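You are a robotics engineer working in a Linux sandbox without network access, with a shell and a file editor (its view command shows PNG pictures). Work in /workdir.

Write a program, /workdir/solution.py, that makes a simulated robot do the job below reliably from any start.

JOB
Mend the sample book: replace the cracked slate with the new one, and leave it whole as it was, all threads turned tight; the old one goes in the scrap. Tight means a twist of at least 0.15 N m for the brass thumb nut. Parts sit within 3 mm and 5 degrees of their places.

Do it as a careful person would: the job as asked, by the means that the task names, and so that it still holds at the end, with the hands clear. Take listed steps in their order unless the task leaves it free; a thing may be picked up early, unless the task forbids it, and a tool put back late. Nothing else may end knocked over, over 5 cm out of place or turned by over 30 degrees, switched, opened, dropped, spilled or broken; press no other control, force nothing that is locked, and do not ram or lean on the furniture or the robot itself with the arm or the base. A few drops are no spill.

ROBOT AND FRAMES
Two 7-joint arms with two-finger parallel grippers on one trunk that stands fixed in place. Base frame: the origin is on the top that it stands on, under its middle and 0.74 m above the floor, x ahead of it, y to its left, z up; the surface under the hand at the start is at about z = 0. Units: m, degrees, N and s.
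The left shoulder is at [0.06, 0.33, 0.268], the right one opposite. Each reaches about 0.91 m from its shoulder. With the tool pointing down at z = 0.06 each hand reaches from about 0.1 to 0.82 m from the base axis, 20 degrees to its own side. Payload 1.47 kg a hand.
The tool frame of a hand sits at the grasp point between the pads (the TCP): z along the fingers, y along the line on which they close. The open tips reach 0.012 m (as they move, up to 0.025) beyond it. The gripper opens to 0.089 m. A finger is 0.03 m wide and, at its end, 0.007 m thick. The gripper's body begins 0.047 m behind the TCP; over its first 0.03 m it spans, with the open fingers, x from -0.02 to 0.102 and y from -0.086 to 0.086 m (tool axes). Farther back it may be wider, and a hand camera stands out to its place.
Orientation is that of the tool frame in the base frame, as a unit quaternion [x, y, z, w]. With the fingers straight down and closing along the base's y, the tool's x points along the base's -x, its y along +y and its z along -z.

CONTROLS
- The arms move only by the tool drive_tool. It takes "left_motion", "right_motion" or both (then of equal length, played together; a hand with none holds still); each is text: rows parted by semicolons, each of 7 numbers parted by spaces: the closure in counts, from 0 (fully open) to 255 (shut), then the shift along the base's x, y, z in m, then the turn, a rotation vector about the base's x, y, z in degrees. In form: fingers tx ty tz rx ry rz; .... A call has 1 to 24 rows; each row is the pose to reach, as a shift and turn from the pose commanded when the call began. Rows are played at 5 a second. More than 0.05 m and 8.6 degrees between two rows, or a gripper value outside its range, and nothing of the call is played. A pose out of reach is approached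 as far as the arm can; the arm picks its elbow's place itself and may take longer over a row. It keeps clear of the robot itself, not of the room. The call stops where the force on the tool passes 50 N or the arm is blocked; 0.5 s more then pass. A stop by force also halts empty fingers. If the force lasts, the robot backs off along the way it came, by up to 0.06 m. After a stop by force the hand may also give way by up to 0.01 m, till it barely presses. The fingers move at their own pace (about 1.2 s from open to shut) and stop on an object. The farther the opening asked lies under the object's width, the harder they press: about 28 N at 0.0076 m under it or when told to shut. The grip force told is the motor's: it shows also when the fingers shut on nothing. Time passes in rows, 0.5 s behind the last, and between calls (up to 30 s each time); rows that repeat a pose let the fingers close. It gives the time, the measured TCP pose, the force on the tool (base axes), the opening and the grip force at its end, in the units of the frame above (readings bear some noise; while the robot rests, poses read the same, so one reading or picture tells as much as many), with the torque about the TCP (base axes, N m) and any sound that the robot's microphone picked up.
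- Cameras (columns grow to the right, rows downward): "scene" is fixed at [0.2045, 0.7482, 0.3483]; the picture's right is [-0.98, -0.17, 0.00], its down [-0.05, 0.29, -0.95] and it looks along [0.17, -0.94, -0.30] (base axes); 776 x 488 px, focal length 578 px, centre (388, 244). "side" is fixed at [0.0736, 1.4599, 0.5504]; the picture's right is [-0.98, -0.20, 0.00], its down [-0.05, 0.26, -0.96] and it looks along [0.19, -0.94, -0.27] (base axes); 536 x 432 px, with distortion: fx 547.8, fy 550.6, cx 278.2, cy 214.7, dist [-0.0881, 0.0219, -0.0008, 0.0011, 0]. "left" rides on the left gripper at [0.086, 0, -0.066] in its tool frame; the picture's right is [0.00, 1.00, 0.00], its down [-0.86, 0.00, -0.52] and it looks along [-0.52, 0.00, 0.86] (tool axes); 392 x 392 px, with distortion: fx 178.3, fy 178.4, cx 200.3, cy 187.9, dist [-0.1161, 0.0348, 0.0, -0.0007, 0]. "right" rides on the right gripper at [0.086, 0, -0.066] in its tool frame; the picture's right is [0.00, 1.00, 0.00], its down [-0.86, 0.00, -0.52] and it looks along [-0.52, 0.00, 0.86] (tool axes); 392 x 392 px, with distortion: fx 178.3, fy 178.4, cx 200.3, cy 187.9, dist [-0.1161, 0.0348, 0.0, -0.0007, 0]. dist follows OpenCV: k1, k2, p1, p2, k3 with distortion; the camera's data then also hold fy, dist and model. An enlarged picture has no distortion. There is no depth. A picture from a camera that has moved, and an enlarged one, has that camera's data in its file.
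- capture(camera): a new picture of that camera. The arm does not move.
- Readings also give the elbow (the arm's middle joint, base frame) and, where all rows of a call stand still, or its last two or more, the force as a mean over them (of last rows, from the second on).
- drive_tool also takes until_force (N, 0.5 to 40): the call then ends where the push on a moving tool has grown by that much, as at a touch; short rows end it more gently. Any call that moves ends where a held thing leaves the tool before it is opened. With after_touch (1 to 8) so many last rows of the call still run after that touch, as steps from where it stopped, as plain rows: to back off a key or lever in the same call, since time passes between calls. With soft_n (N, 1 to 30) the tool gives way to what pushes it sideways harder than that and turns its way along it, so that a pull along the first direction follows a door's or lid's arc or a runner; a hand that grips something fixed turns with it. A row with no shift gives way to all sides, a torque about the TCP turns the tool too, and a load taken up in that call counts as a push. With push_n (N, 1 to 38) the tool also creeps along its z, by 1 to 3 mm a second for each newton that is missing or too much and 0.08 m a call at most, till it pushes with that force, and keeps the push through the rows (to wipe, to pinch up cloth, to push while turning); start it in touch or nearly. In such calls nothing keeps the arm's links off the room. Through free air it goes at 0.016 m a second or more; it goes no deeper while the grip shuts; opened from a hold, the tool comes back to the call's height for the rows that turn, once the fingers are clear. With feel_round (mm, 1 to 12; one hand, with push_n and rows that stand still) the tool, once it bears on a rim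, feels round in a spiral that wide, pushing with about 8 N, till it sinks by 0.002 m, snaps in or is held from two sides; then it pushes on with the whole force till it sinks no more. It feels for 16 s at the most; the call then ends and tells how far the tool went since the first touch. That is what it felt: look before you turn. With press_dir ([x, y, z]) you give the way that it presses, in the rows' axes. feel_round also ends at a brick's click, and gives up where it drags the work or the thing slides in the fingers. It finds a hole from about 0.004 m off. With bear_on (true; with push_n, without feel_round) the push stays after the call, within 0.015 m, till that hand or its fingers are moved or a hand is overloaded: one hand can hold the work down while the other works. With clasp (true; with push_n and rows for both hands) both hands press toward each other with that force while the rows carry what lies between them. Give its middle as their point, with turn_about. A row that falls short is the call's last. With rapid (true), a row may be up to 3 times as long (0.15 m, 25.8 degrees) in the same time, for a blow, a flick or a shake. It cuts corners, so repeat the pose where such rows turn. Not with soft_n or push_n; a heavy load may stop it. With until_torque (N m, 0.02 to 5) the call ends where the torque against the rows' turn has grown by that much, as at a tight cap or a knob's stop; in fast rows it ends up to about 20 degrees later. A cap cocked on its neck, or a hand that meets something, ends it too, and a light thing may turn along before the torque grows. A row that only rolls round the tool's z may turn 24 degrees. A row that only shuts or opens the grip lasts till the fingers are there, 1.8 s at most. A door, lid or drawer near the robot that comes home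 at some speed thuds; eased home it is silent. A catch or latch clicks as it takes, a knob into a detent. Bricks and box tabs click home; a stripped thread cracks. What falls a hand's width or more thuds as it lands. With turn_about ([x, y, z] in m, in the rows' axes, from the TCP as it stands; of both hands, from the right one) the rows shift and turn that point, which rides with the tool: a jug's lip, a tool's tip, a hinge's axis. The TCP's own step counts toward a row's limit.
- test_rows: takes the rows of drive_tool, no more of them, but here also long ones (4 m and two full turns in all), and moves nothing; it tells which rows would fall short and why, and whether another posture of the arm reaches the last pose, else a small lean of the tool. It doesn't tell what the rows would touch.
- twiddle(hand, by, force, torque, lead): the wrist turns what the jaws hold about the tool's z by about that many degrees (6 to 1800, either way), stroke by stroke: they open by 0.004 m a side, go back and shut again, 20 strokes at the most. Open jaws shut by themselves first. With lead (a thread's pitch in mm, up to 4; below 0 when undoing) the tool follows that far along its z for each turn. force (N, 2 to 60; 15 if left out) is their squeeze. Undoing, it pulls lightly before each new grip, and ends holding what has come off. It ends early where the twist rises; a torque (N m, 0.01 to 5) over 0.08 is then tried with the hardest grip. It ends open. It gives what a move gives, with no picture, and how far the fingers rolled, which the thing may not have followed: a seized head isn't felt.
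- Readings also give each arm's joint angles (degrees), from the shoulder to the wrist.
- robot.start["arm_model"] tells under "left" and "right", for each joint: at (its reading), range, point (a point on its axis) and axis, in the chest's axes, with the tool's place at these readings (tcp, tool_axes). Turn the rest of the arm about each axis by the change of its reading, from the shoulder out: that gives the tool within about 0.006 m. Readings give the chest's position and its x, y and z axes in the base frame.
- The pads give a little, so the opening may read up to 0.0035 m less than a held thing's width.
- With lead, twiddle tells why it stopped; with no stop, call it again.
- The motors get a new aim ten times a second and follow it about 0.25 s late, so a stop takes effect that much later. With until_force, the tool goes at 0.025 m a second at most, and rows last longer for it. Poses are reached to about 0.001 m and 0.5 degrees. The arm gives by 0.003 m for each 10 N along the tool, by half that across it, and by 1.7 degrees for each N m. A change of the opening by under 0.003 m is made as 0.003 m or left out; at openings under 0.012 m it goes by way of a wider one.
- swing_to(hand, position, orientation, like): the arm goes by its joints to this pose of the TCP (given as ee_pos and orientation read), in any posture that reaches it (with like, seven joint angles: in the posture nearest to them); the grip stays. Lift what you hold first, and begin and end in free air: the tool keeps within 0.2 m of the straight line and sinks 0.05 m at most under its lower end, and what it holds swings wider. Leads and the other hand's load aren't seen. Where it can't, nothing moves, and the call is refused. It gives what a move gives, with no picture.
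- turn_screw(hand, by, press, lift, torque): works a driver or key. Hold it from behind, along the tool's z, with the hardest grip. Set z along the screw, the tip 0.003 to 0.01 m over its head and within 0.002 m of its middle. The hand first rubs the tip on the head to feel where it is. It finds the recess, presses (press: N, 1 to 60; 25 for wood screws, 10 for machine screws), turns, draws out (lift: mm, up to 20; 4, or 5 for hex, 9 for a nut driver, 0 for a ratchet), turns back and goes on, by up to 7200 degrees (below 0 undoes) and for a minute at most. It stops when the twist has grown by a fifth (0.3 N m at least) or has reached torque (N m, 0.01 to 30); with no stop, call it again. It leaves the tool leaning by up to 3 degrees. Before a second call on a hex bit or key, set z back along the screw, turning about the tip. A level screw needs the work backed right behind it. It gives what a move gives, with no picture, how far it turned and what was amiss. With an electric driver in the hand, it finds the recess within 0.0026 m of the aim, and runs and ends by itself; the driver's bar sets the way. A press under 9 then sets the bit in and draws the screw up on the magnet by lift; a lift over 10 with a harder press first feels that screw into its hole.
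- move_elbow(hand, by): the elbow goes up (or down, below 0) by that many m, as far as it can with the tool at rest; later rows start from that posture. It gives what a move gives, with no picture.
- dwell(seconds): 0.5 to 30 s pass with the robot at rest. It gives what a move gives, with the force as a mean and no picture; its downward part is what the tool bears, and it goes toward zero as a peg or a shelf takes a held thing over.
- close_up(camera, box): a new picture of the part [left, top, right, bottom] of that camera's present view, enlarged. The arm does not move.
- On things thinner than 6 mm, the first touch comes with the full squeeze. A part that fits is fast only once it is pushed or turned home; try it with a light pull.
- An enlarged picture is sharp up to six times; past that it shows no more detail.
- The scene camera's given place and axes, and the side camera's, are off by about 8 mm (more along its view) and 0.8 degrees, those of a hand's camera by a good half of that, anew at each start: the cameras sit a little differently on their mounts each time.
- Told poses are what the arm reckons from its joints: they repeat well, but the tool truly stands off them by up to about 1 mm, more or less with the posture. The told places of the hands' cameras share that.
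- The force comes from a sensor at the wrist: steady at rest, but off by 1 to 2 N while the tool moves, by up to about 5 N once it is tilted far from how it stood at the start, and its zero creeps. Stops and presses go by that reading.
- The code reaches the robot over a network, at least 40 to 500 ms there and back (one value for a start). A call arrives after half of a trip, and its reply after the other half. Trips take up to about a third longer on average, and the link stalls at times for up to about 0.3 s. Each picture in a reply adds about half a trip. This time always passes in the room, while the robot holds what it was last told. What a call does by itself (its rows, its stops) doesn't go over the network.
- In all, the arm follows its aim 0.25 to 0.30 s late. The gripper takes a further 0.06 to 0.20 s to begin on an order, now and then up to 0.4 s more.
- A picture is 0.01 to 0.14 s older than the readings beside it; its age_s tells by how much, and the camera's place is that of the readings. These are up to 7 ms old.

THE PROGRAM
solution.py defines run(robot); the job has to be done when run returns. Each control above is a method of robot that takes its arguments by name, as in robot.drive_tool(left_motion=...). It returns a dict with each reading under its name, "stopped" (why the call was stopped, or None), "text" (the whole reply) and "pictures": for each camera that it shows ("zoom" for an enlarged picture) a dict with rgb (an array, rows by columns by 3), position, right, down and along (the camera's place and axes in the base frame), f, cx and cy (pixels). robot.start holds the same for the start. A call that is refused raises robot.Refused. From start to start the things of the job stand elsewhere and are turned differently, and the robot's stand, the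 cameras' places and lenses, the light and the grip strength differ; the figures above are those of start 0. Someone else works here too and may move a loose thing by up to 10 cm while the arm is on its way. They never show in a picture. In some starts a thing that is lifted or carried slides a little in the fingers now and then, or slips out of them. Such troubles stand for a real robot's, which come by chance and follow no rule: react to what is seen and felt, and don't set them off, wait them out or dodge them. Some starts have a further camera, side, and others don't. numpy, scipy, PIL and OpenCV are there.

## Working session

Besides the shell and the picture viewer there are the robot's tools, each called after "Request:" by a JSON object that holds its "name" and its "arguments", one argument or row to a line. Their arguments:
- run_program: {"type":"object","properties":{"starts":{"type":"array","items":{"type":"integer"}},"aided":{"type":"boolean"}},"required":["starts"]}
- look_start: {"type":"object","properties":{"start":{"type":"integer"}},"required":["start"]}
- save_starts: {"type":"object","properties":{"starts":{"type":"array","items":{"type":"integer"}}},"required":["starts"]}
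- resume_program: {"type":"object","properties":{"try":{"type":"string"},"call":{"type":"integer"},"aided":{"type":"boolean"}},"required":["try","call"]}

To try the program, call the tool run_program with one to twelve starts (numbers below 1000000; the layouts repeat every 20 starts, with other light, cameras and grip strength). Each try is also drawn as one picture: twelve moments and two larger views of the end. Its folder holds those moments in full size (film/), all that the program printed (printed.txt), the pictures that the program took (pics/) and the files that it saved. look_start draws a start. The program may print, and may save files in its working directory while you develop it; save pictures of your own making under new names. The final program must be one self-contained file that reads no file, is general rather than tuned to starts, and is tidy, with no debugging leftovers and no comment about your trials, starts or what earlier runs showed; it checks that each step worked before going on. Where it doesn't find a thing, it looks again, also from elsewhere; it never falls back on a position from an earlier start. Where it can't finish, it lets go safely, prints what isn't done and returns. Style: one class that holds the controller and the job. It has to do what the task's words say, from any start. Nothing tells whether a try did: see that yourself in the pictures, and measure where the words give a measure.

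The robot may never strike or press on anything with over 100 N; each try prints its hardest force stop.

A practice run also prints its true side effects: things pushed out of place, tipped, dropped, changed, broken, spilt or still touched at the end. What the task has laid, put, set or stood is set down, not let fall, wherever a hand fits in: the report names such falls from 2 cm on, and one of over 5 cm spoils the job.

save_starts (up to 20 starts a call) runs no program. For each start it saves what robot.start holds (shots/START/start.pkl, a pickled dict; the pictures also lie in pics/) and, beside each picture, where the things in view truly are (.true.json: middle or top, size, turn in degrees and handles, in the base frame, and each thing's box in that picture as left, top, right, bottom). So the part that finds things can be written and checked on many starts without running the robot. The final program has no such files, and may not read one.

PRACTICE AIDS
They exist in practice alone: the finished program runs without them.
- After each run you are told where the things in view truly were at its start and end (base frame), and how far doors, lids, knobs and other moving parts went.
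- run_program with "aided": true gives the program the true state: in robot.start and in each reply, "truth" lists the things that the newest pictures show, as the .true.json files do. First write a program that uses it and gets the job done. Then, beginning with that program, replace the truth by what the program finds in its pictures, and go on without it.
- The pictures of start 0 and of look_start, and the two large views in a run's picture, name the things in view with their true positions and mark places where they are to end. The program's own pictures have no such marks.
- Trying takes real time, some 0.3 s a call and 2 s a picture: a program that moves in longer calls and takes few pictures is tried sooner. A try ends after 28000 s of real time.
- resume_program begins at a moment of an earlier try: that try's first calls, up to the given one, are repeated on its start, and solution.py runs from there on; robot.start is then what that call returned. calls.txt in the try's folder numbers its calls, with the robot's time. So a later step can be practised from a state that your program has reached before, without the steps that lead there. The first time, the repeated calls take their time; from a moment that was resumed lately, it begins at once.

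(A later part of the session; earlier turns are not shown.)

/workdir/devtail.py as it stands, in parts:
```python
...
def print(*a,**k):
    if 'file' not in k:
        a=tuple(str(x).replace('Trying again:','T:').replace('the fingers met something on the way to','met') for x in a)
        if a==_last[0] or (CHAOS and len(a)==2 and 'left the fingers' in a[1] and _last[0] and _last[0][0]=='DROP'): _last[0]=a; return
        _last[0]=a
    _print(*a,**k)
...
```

View /workdir/runs/064_start9200/film.png

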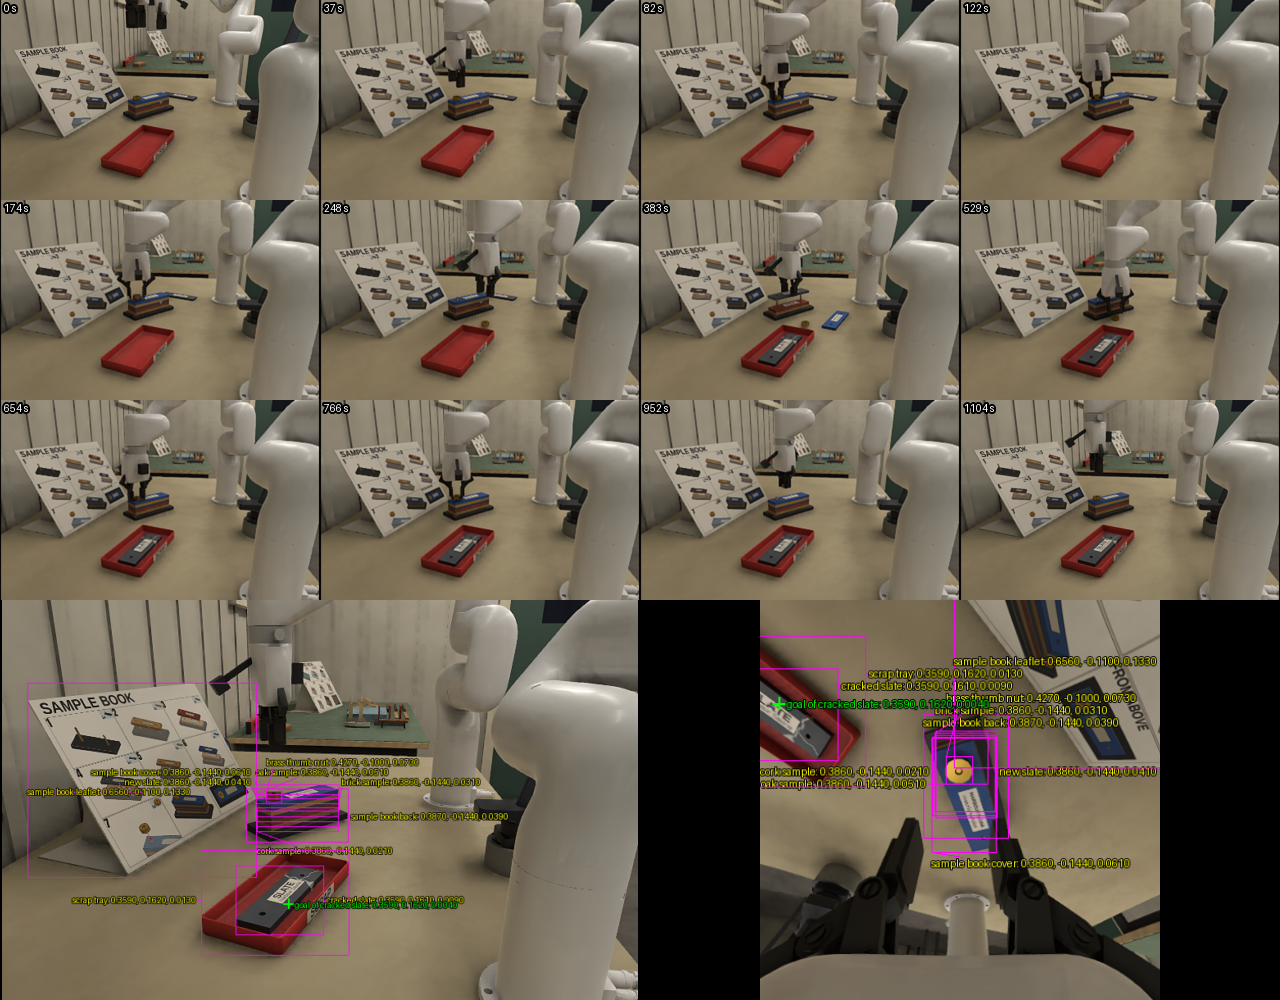

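```bash
cd /workdir; sed -n 1146,1300p solution.py
```

```text
    def take_up(self, thing):
        """Count a thing as held, and no longer as part of the book."""
        self.held, self.in_hand = thing, np.linalg.inv(self.tool()) @ thing.pose
        if thing is self.top:
            self.top = self.thing('sample', 'plate', None, self.shifted(thing.pose, z=-SIZE['plate'][2]))
            self.things.append(self.top)

    def lift(self):
        """Raise the load just clear of the post, gently while anything may catch it; let go if it is caught."""
        thing, start = self.held, self.aim
        body = self.carry(start @ self.in_hand, self.vertices(thing.shape))
        needed = POST_TOP + 0.012 - body[:, 2].min()
        gently = needed if self.room(body, thing).min() < 0.015 else min(needed, 0.01)
        if gently > 0.003 and self.move(self.shifted(start, z=gently), step=0.005, until_force=7.0):
            self.let_go()
            raise RuntimeError('the %s is caught' % thing.name)
        self.rise(start[2, 3] + needed)

    def pick(self, thing):
        """Take a thing that has just been located and lift it, or else make room to take it."""
        if thing is self.nut and self.on_post():
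            return self.unscrew()
        if self.misses or not (thing is self.top or self.is_aside(thing)) or self.clear_grip(thing) is None:
            self.review_neighbours(thing)
        choice = self.clear_grip(thing)
        if choice is None and thing is self.top:
            raise RuntimeError('the fingers have no room at the book')
        if choice is None:
            return self.drag_free(thing)
        self.misses += thing is not self.top
        self.lower_open_hand(*choice, thing)
        unloaded = self.force()
        self.close_on(thing)
        self.misses = 0
        x, y, _ = (self.force() - unloaded) / SIDE_STIFFNESS
        self.take_up(thing)
        self.move(self.shifted(self.aim, x, y, 0.002))
        self.lift()

    # ------------------------------------------------------------------ putting things down

    def let_go(self):
        thing, self.held = self.held, None
        thing.pose = self.level(self.tool() @ self.in_hand)
        self.set_opening(OPENING[thing.shape])
        self.move(self.aim @ self.frame((0, 0, -0.025)), step=0.008)
        self.rise()

    def carry_over(self, pose):
        """Bring the load level over a pose, no lower than it is carried now."""
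        tool = pose @ np.linalg.inv(self.in_hand)
        self.travel(self.at_height(tool, max(CARRY_HEIGHT, self.aim[2, 3])))

    def lay_down(self, lying):
        """Lay the held thing down in a level pose. False if something is in the way."""
        self.carry_over(lying)
        clear = 0.012 if self.inspect_load() else 0.04
        goal = self.level(self.tool() @ self.in_hand, lying[2, 3]) @ np.linalg.inv(self.in_hand)
        self.move(self.shifted(goal, z=0.045))
        if not self.move(self.shifted(goal, z=clear), step=0.005, until_force=3.0):
            if not self.move(self.shifted(goal, z=-0.007), step=0.0015, until_force=3.0):
                raise RuntimeError('the %s found nothing to rest on' % self.held.name)
        if self.tool()[2, 3] > goal[2, 3] + clear / 2:
            self.lift()
            return False
        self.let_go()
        return True

    def tip_down(self):
        """Lower a load that is not level till it or the fingers touch the table, and let it settle."""
        thing = self.held
        lowest = self.carry(self.aim @ self.in_hand, self.vertices(thing.shape))[:, 2].min()
        ground = self.shifted(self.aim, z=-lowest)
        if not self.move(self.shifted(ground, z=0.025), step=0.005, until_force=5.0):
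            self.move(self.shifted(ground, z=-0.008), step=0.002, until_force=3.0)
        self.let_go()
        thing.pose = self.at_height(thing.pose, SIZE[thing.shape][2])

    def turning_place(self, start, end, distances, wrists):
        """The upright tool pose on the table with most room to lay the hand out from start to end along its x."""
        room = self.clearance(~self.free | self.taken(self.held))
        headroom = self.clearance(self.tall | self.footprint(self.top))

        def space(place):
            way = self.carry(place, np.linspace((start, 0, 0), (end, 0, 0), 25))[:, :2]
            spare = min(self.on_map(room, way[:15]).min() - 0.04, self.on_map(headroom, way).min() - 0.06, 0.05)
            return spare - 0.001 * self.gap(place, self.aim)

        place = max((self.from_polar(distance, azimuth, 0.0, wrist) for wrist in wrists
                     for distance in distances for azimuth in range(-70, 50, 5)), key=space)
        if space(place) < 0:
            raise RuntimeError('there is no room to turn the %s over' % self.held.name)
        return place

    def turn_over(self):
        """Stand the plate that is held by one end on its other end, and lay it over, pivoting between the pads."""
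        length, _, depth = SIZE['plate']
        foot = self.turning_place(0.0, 0.36, (0.24, 0.28, 0.32), (0, -20, 20, -40, 40))
        lever = length / 2 + self.in_hand[0, 3]

        def held_at(lean, pitch, radius):
            """The tool pitched so, with its pads this far from the plate's foot and leaning so far beyond it."""
            across, up = math.sin(math.radians(lean)), math.cos(math.radians(lean))
            pads = foot @ self.frame((radius * across, 0, -radius * up - depth / 2 * across))
            return pads @ self.nudge(np.radians([0, 0, 0, 0, -pitch, 0])) @ self.frame((0, 0, -PAD_MIDDLE))

        self.travel(held_at(5, 0, lever + 0.02))
        self.play([held_at(5, pitch, lever + 0.02) for pitch in (*range(5, 100, 5), 95, 95)])
        self.move(held_at(5, 95, lever - 0.01), step=0.002, until_force=4.0)
        lever = self.carry(self.aim, (0, 0, PAD_MIDDLE))[2] - 0.001
        self.play([held_at(5 + 80 * share, 95 * (1 - share ** 1.5), lever) for share in np.linspace(0, 1, 48)])
        self.move(held_at(90, 0, lever), step=0.002, until_force=8.0)
        self.in_hand, self.held.inverted = self.frame((0, 0, 0), 180) @ self.in_hand, False
        self.let_go()

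    def righting_pitch(self):
        """How far the hand has to pitch its camera up to turn the nut face up; 0 if it is not held for that."""
        offset = self.carry(self.in_hand, (0, 0, -SIZE['nut'][2] / 2))[0]
        if self.held is not self.nut or not self.needs_turning(self.nut) or self.stance or offset > -RIM_GRIP / 2:
            return 0.0
        if self.tilt(self.in_hand) < ON_RIM:
            return 180.0
        return max(0.0, math.degrees(math.atan2(self.in_hand[0, 2], -self.in_hand[2, 2])))

    def right_nut(self):
        """Set the nut down pitched face up; one that is upside down gets only as far as its rim at one go."""
        place = self.at_height(self.turning_place(0.03, -0.33, (0.36, 0.42, 0.48, 0.32), (60, -60, 80)), CARRY_HEIGHT)
        self.travel(place)
        self.move(place @ self.nudge(np.radians([0, 0, 0, 0, min(0.7 * self.righting_pitch(), 75.0), 0])))
        self.nut.inverted = False
        self.tip_down()
        self.move(self.at_height(place, HOVER_HEIGHT))

    def lay_aside(self):
        """Lay the held thing on a free part of the table."""
        thing = self.held
        if self.righting_pitch():
            return self.right_nut()
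        for _ in range(3):
            spot = self.free_spot(thing)
            if self.tilt(self.in_hand) > ASKEW:
                yaw = self.yaw(spot) - self.yaw(FINGERS_DOWN @ self.in_hand)
                self.travel(self.upright(spot[:2, 3], CARRY_HEIGHT, yaw))
                return self.tip_down()
            if self.lay_down(spot):
                return
            thing.pose = spot
            self.free &= ~self.footprint(thing)
        raise RuntimeError('no free place was found for the %s' % thing.name)

    def reachable_goal(self):
        """The goal nearest in turn that the load can be brought to as it is held; None if there is none."""
        hold, now = np.linalg.inv(self.in_hand), self.aim @ self.in_hand
        goals = self.delivers(self.held, hold, self.stance, spare=-0.003) if self.tilt(self.in_hand) < 8 else []
        return min(goals, key=lambda goal: abs(self.wrap(self.yaw(goal) - self.yaw(now))), default=None)
```

```bash
cd /workdir; sed -n 1400,1545p solution.py; awk '$2>520' runs/064_start9200/calls.txt | awk '{k=$4; if(k=="drive_tool"){n++} else {printf "%s%s:%ss %s | ", (n? "d×" n " ":""), $1,$2,k; n=0}}'; ls runs/064_start9200/pics | grep png | tr '\n' ' '
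```

```text
    def rolled(self, tool, angle):
        """A tool pose turned anticlockwise, as seen from above, and risen as the thread does."""
        return self.shifted(tool @ self.frame((0, 0, 0), -angle), z=THREAD_PITCH * angle / 360)

    def grasp_nut(self, tightening):
        """Bring the open fingers round the nut on its post; gives that pose and the turn of one stroke."""
        grips = self.grips(self.nut)
        if not grips:
            raise RuntimeError('the nut is out of reach')
        stance = grips[0][0]
        first, last = STROKE[stance][::-1] if tightening else STROKE[stance]
        height = np.clip(self.nut.pose[2, 3], NUT_TOP, NUT_TOP + THREAD_LENGTH) + GRIP_HEIGHT['nut']
        grip = self.from_polar(*self.polar(self.nut.pose[:2, 3]), height, first)
        self.lower_open_hand(stance, grip, OPENING['nut'], self.nut)
        return grip, last - first

    def pulls_free(self, unloaded):
        """Draw the gripped nut up by small steps. False as soon as the thread holds it back."""
        for _ in range(5):
            self.move(self.shifted(self.aim, z=0.0015), rest=4)
            if (self.force() - unloaded)[2] < -4.0:
                return False
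        return True

    def unscrew(self):
        """Turn the nut off its post under a light pull: slowly, for the thread's end would drag the book round."""
        nut, pull, highest = self.nut, 0.0012, NUT_TOP + THREAD_LENGTH + GRIP_HEIGHT['nut']
        grip, stroke = self.grasp_nut(tightening=False)
        for _ in range(math.ceil(9 * 360 / stroke)):
            self.move(grip, turn_step=22.0, rest=3)
            unloaded, end = self.force(), self.rolled(grip, stroke)
            self.close_on(nut)
            self.move(self.shifted(self.rolled(grip, 10.0), z=pull), turn_step=10.0)
            halted = self.move(self.shifted(end, z=pull), turn_step=7.5, rest=3, until_torque=SNUG_TORQUE)
            if (halted or (self.force() - unloaded)[2] > -1.8) and self.pulls_free(unloaded):
                nut.pose = self.level(self.shifted(self.tool(), z=-GRIP_HEIGHT['nut']))
                self.take_up(nut)
                return self.lift()
            self.set_opening(OPENING['nut'])
            grip = self.at_height(grip, min(end[2, 3], highest))
        raise RuntimeError('the nut does not come off')

    def start_nut(self):
        """Put the held nut on the post and give it its first turn."""
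        if self.nut.inverted or self.reachable_goal() is None:
            return self.lay_aside()
        yaw = max((self.yaw(self.top.pose) + way for way in (0, 180)),
                  key=lambda yaw: self.leeway(self.top.pose[:2, 3], yaw, self.stance))
        self.locate_past_load(self.top, yaw, 0.06)
        if self.reachable_goal() is None:
            return self.lay_aside()
        last, first = STROKE[self.stance]
        *post, height = self.reachable_goal()[:3, 3]
        yaw = self.polar(post)[1] + first + self.yaw(FINGERS_DOWN @ self.in_hand)
        goal = self.line_up(self.frame((*post, height + THREAD_LENGTH), yaw), 0.004)
        goal, on = self.feed(goal, 0.003)
        if not on:
            raise RuntimeError('the nut does not go on the post')
        pressed = self.at_height(goal, min(self.aim[2, 3], self.tool()[2, 3]) - 0.002)
        self.move(pressed, step=0.001)
        self.move(self.rolled(pressed, last - first), turn_step=12.0, until_torque=SNUG_TORQUE)
        self.let_go()

    def draw_up(self, end, unloaded):
        """Turn the snug nut on toward end by small steps. True once it bears the tight torque with the hand at rest."""
        for pose in self.line(end, 0.001, 1.5)[:30]:
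            self.play([pose] * 2)
            if (self.moment() - unloaded)[2] > TIGHT_TORQUE:
                return True
        return False

    def tighten(self):
        """Turn the nut down, stroke by stroke, till it is tight. False if it only spins."""
        grip, stroke = self.grasp_nut(tightening=True)
        for _ in range(math.ceil(9 * 360 / -stroke)):
            self.move(grip, turn_step=22.0, rest=1)
            unloaded, end = self.moment(), self.shifted(self.rolled(grip, stroke), z=-0.0002)
            self.close_on(self.nut)
            tight = self.move(end, turn_step=12.0, until_torque=SNUG_TORQUE) and self.draw_up(end, unloaded)
            self.set_opening(OPENING['nut'])
            if tight:
                break
            grip = self.at_height(grip, max(self.rolled(grip, stroke)[2, 3], NUT_TOP + GRIP_HEIGHT['nut']))
        self.nut.pose = self.at_height(self.nut.pose, NUT_TOP)
        self.rise()
        return tight

    # ------------------------------------------------------------------ the job

    def on_post(self):
        seat = self.goals(self.nut)[0]
        return self.gap(self.nut.pose, seat, axes=2) < 0.005 and self.tilt(self.nut.pose) < 15

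    def within_tray(self, thing):
        corners = self.carry(np.linalg.inv(self.tray.pose) @ thing.pose, self.vertices(thing.shape))
        return bool(np.all(abs(corners[:, :2]) < np.array(SIZE['tray'][:2]) / 2) and np.all(corners[:, 2] < 0))

    def is_aside(self, thing):
        """Whether a thing lies flat on the table, with room round it and well away from the book."""
        body = self.carry(thing.pose, self.vertices(thing.shape))
        by_book = self.footprint(thing) & self.footprint(self.top, BOOK_BERTH + 0.005)
        return (body[:, 2].max() < SIZE[thing.shape][2] + 0.006 and self.room(body, thing).min() > 0.012
                and not by_book.any() and not self.within_tray(thing))

    def is_scrapped(self, plate):
        if self.within_tray(plate):
            self.search(self.tray)
        return self.within_tray(plate)

    def is_in_book(self, plate):
        """Whether a plate lies in its place on the stack; if so, it counts as the book's top from now on."""
        seat = self.goals(plate)[0]
        if plate.inverted or self.gap(plate.pose, seat) > 0.004 or np.linalg.norm(self.turn(plate.pose, seat)) > 3:
            return False
        self.things = self.others(self.top)
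        plate.pose, self.top = self.level(plate.pose, seat[2, 3]), plate
        return True

    def recover(self):
        """After a mishap, get the hand clear, with its load if it still has one."""
        if self.strained and self.aim[2, 3] > POST_TOP + 0.03:
            inward = self.shoulder + (0.35, 0.0) - self.aim[:2, 3]
            self.move(self.shifted(self.aim, *0.04 * inward / np.linalg.norm(inward)))
        if self.held is not None:
            return self.lift()
        if self.closure == 255:
            self.set_opening(min(max(self.width() + 0.014, OPENING['nut']), FULL_OPENING))
        self.rise()

    def attempt(self, step, tries=4):
        """Repeat a step until it reports success."""
        troubled = False
        for _ in range(tries):
            try:
                if troubled:
                    self.recover()
                troubled = False
                if step() is not False:
                    return
            except (RuntimeError, self.robot.Refused) as trouble:
                print('Trying again:', trouble)
                troubled = True
        raise TimeoutError('a step failed %d times' % tries)

    def bring(self, thing, arrived, put):
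d×2 311:521.8s close_up | 312:521.9s close_up | 313:522.1s close_up | d×9 323:537.7s close_up | d×1 325:540.7s close_up | d×12 338:560.7s close_up | d×93 432:746.5s close_up | 433:746.7s close_up | d×14 448:772.8s close_up | d×7 456:786.4s close_up | 457:786.5s close_up | d×8 466:799.2s close_up | d×15 482:832.6s close_up | d×2 485:836.5s close_up | d×1 487:840.4s close_up | d×2 490:847.4s close_up | d×13 504:868.9s close_up | d×2 507:872.3s close_up | d×1 509:875.8s close_up | d×2 512:882.2s close_up | d×1 514:885.8s capture | d×1 516:890.4s close_up | d×1 518:894.4s close_up | d×2 521:901.3s close_up | d×17 539:937.9s close_up | d×8 548:952.3s close_up | d×1 550:955.3s close_up | d×12 563:975.1s close_up | d×70 634:1102.5s close_up | 000_left.png 000_right.png 000_scene.png 000_side.png 005_right.png 006_zoom.png 008_zoom.png 009_zoom.png 012_right.png 014_right.png 017_zoom.png 019_zoom.png 022_zoom.png 024_zoom.png 027_zoom.png 138_zoom.png 147_zoom.png 149_zoom.png 150_zoom.png 159_zoom.png 166_zoom.png 168_zoom.png 169_zoom.png 177_zoom.png 185_zoom.png 187_zoom.png 188_zoom.png 196_zoom.png 198_zoom.png 205_zoom.png 209_zoom.png 210_zoom.png 214_zoom.png 221_zoom.png 226_zoom.png 227_zoom.png 228_zoom.png 239_zoom.png 241_zoom.png 269_zoom.png 271_zoom.png 280_zoom.png 282_zoom.png 305_zoom.png 307_zoom.png 315_zoom.png 317_zoom.png 341_zoom.png 343_zoom.png 353_zoom.png 356_zoom.png 357_zoom.png 358_zoom.png 369_zoom.png 371_zoom.png 385_zoom.png 484_zoom.png 485_zoom.png 501_zoom.png 509_zoom.png 510_zoom.png 519_zoom.png 536_zoom.png 539_zoom.png 541_zoom.png 544_zoom.png 559_zoom.png 562_zoom.png 564_zoom.png 567_zoom.png 569_right.png 571_zoom.png 573_zoom.png 577_zoom.png 595_zoom.png 605_zoom.png 607_zoom.png 620_zoom.png 693_zoom.png 
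```

```bash
cd /workdir; sed -n 1545,1630p solution.py; python3 - <<'EOF'
import cv2,numpy as np
ns=[353,356,357,369,371,385,484,485,501,509,510,519,536,539,541,544,559,562,564,567,571,573,577,595,605,607,620,693]
ims=[]
for n in ns:
    i=cv2.resize(cv2.imread(f'runs/064_start9200/pics/{n}_zoom.png'),(230,230),interpolation=cv2.INTER_AREA)
    cv2.putText(i,str(n),(4,18),0,0.6,(255,255,255),2); ims.append(i)
cv2.imwrite('v/a.jpg',np.vstack([np.hstack(ims[k:k+7]) for k in range(0,28,7)]))
EOF
```

```text
    def bring(self, thing, arrived, put):
        """Move a thing with put until a picture shows that it has arrived; at length, reach a little farther."""
        rounds = itertools.count()

        def step():
            self.daring = min(0.02, 0.004 * max(0, next(rounds) - 7))
            if self.held is None:
                self.locate(thing)
                if arrived(thing):
                    return True
                self.pick(thing)
            if self.held is not None:
                self.lay_aside() if self.strained else put()
            return False

        self.attempt(step, tries=20)

    def open_book(self):
        """Take off the nut and the plates down to the cracked slate; gives the plates laid aside."""
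        def nut_is_off(nut):
            if self.on_post() or nut.pose[2, 3] < NUT_TOP - 0.01:
                return self.is_aside(nut)
            self.search(self.top)
            return False

        self.nut.pose = self.goals(self.nut)[0]
        self.bring(self.nut, nut_is_off, self.lay_aside)
        lifted = []
        while self.top.pose[2, 3] > BACK_SIZE[2] + SIZE['plate'][2] / 2:
            plate = self.top
            self.attempt(lambda: self.locate(plate))
            if np.linalg.norm((plate.colour - SLATE)[:2]) < 0.15:
                plate.name, plate.colour, self.cracked_slate = 'cracked slate', self.new_slate.colour, plate
                return lifted
            self.bring(plate, self.is_aside, self.lay_aside)
            lifted.append(plate)
        raise RuntimeError('there is no slate in the book')

    def fasten(self):
        """Screw the nut on. False if it had to come off again: tight too high up, or upside down and never tight."""
        self.bring(self.nut, lambda nut: self.on_post(), self.start_nut)
        self.nut.inverted = not self.tighten()
        self.locate(self.nut)
        if self.on_post() and not self.nut.inverted and self.nut.pose[2, 3] < NUT_TOP + THREAD_LENGTH / 2:
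            return True
        self.bring(self.nut, self.is_aside, self.lay_aside)
        return False

    def mend(self):
        self.attempt(self.make_ready)
        self.attempt(self.survey, tries=2)
        self.attempt(self.calibrate)
        lifted = self.open_book()
        self.to_do.pop(0)
        self.bring(self.cracked_slate, self.is_scrapped, self.scrap_plate)
        self.to_do.pop(0)
        self.bring(self.new_slate, self.is_in_book, self.thread_plate)
        self.to_do.pop(0)
        for plate in reversed(lifted):
            self.bring(plate, self.is_in_book, self.thread_plate)
        self.to_do.pop(0)
        self.attempt(self.fasten)
        self.to_do.pop(0)

    def withdraw(self):
        """Lay down what the hand holds, and lift it clear."""
        self.recover()
        if self.held is not None:
            self.lay_aside()
        self.rise(HOVER_HEIGHT + 0.06)

    def run(self):
        for stage in (self.mend, lambda: self.attempt(self.withdraw)):
            try:
                stage()
            except Exception as trouble:
                print('Stopped:', trouble)
        print('Not done: ' + '; '.join(self.to_do) if self.to_do else 'The book is mended.')


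def run(robot):
    BookMender(robot).run()
```

View /workdir/v/a.jpg

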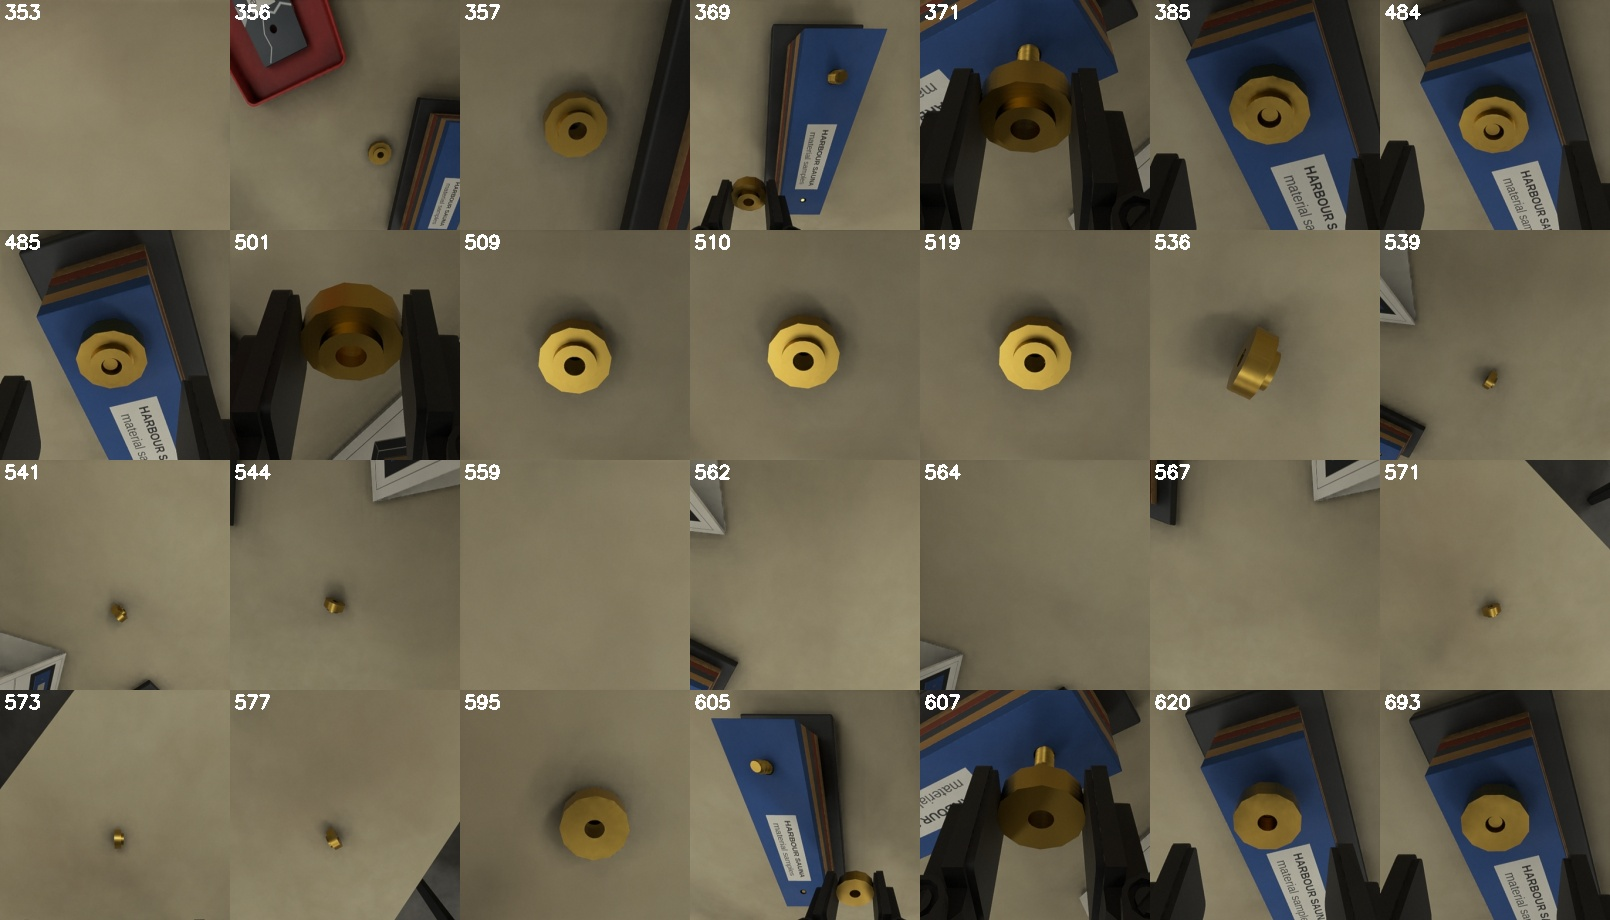

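```bash
cd /workdir; python3 - <<'EOF'
import cv2,numpy as np
ns=[27,138,147,149,150,159,166]
ims=[]
for n in ns:
    i=cv2.resize(cv2.imread(f'runs/064_start9200/pics/{n:03d}_zoom.png'),(230,230),interpolation=cv2.INTER_AREA)
    cv2.putText(i,str(n),(4,18),0,0.6,(255,255,255),2); ims.append(i)
cv2.imwrite('v/a.jpg',np.hstack(ims))
EOF
md5sum solution.py runs/064_start9200/solution.py; wc -l solution.py; grep -n "^class \|^def \|^import\|^from" solution.py; grep -n -i "open(\|pickle\|truth\|imwrite\|\.save\|debug\|TODO\|trial[^)\[,]\|earlier\|start [0-9]" solution.py; grep -n "#" solution.py | grep -v -- "-----"; grep -n "print(" solution.py
python3 - <<'EOF'
import ast,re
s=open('/workdir/solution.py').read(); t=ast.parse(s)
names=[f.name for c in t.body if isinstance(c,ast.ClassDef) for f in c.body if isinstance(f,ast.FunctionDef)]
print('unused methods',[n for n in names if len(re.findall(r'\b'+n+r'\b',s))<2 and n!='__init__'])
consts=[n.id for a in t.body if isinstance(a,ast.Assign) for x in a.targets for n in ast.walk(x) if isinstance(n,ast.Name)]
print('unused consts',[n for n in consts if len(re.findall(r'\b'+n+r'\b',s))<2])
EOF
```

```text
84cd9bfe84a396887c82ba6b44642916  solution.py
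84cd9bfe84a396887c82ba6b44642916  runs/064_start9200/solution.py
1626 solution.py
9:import itertools
10:import math
11:from types import SimpleNamespace
13:import cv2
14:import numpy as np
15:from scipy import ndimage
16:from scipy.optimize import least_squares, minimize
17:from scipy.spatial.transform import Rotation
65:class BookMender:
1625:def run(robot):
961:            values = self.solve(lambda trial: np.concatenate(misfits(trial)), values, slack, scale)
19:# The parts. A plate's x axis points from its hole for the post to its hole for the pin.
32:# Colours as ln(red / green), ln(blue / green) and ln(green), less those of the table.
40:# How far from a guess edges are sought, pass by pass, and which of these series are tried for each shape.
44:# The hand.
53:# The arm's stances: the wrist plain (0) or, for work near the shoulder, flipped to either side.
60:# The map of the table: its cell, the x and y of its cells, and the room that is kept round the book.
746:    def footprint(self, thing, margin=0.0):
751:        return np.any([self.footprint(thing, margin) for thing in self.others(but)], axis=0)
803:        room = self.clearance(~self.free | self.taken(thing) | self.footprint(self.top, BOOK_BERTH))
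804:        headroom = self.clearance(self.tall | self.footprint(self.top))
866:        self.tall = ~self.free & ~self.footprint(self.top, 0.07)
1227:        headroom = self.clearance(self.tall | self.footprint(self.top))
1293:            self.free &= ~self.footprint(thing)
1501:        by_book = self.footprint(thing) & self.footprint(self.top, BOOK_BERTH + 0.005)
1541:                print('Trying again:', trouble)
1621:                print('Stopped:', trouble)
1622:        print('Not done: ' + '; '.join(self.to_do) if self.to_do else 'The book is mended.')
unused methods []
unused consts []
```

View /workdir/v/a.jpg

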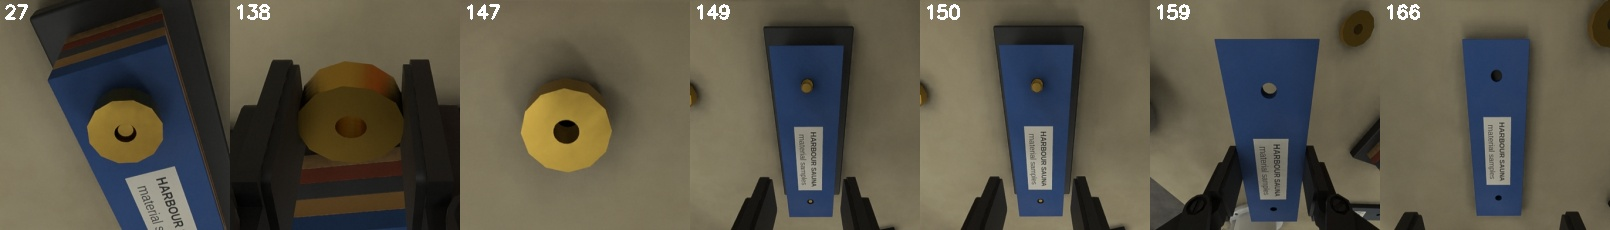

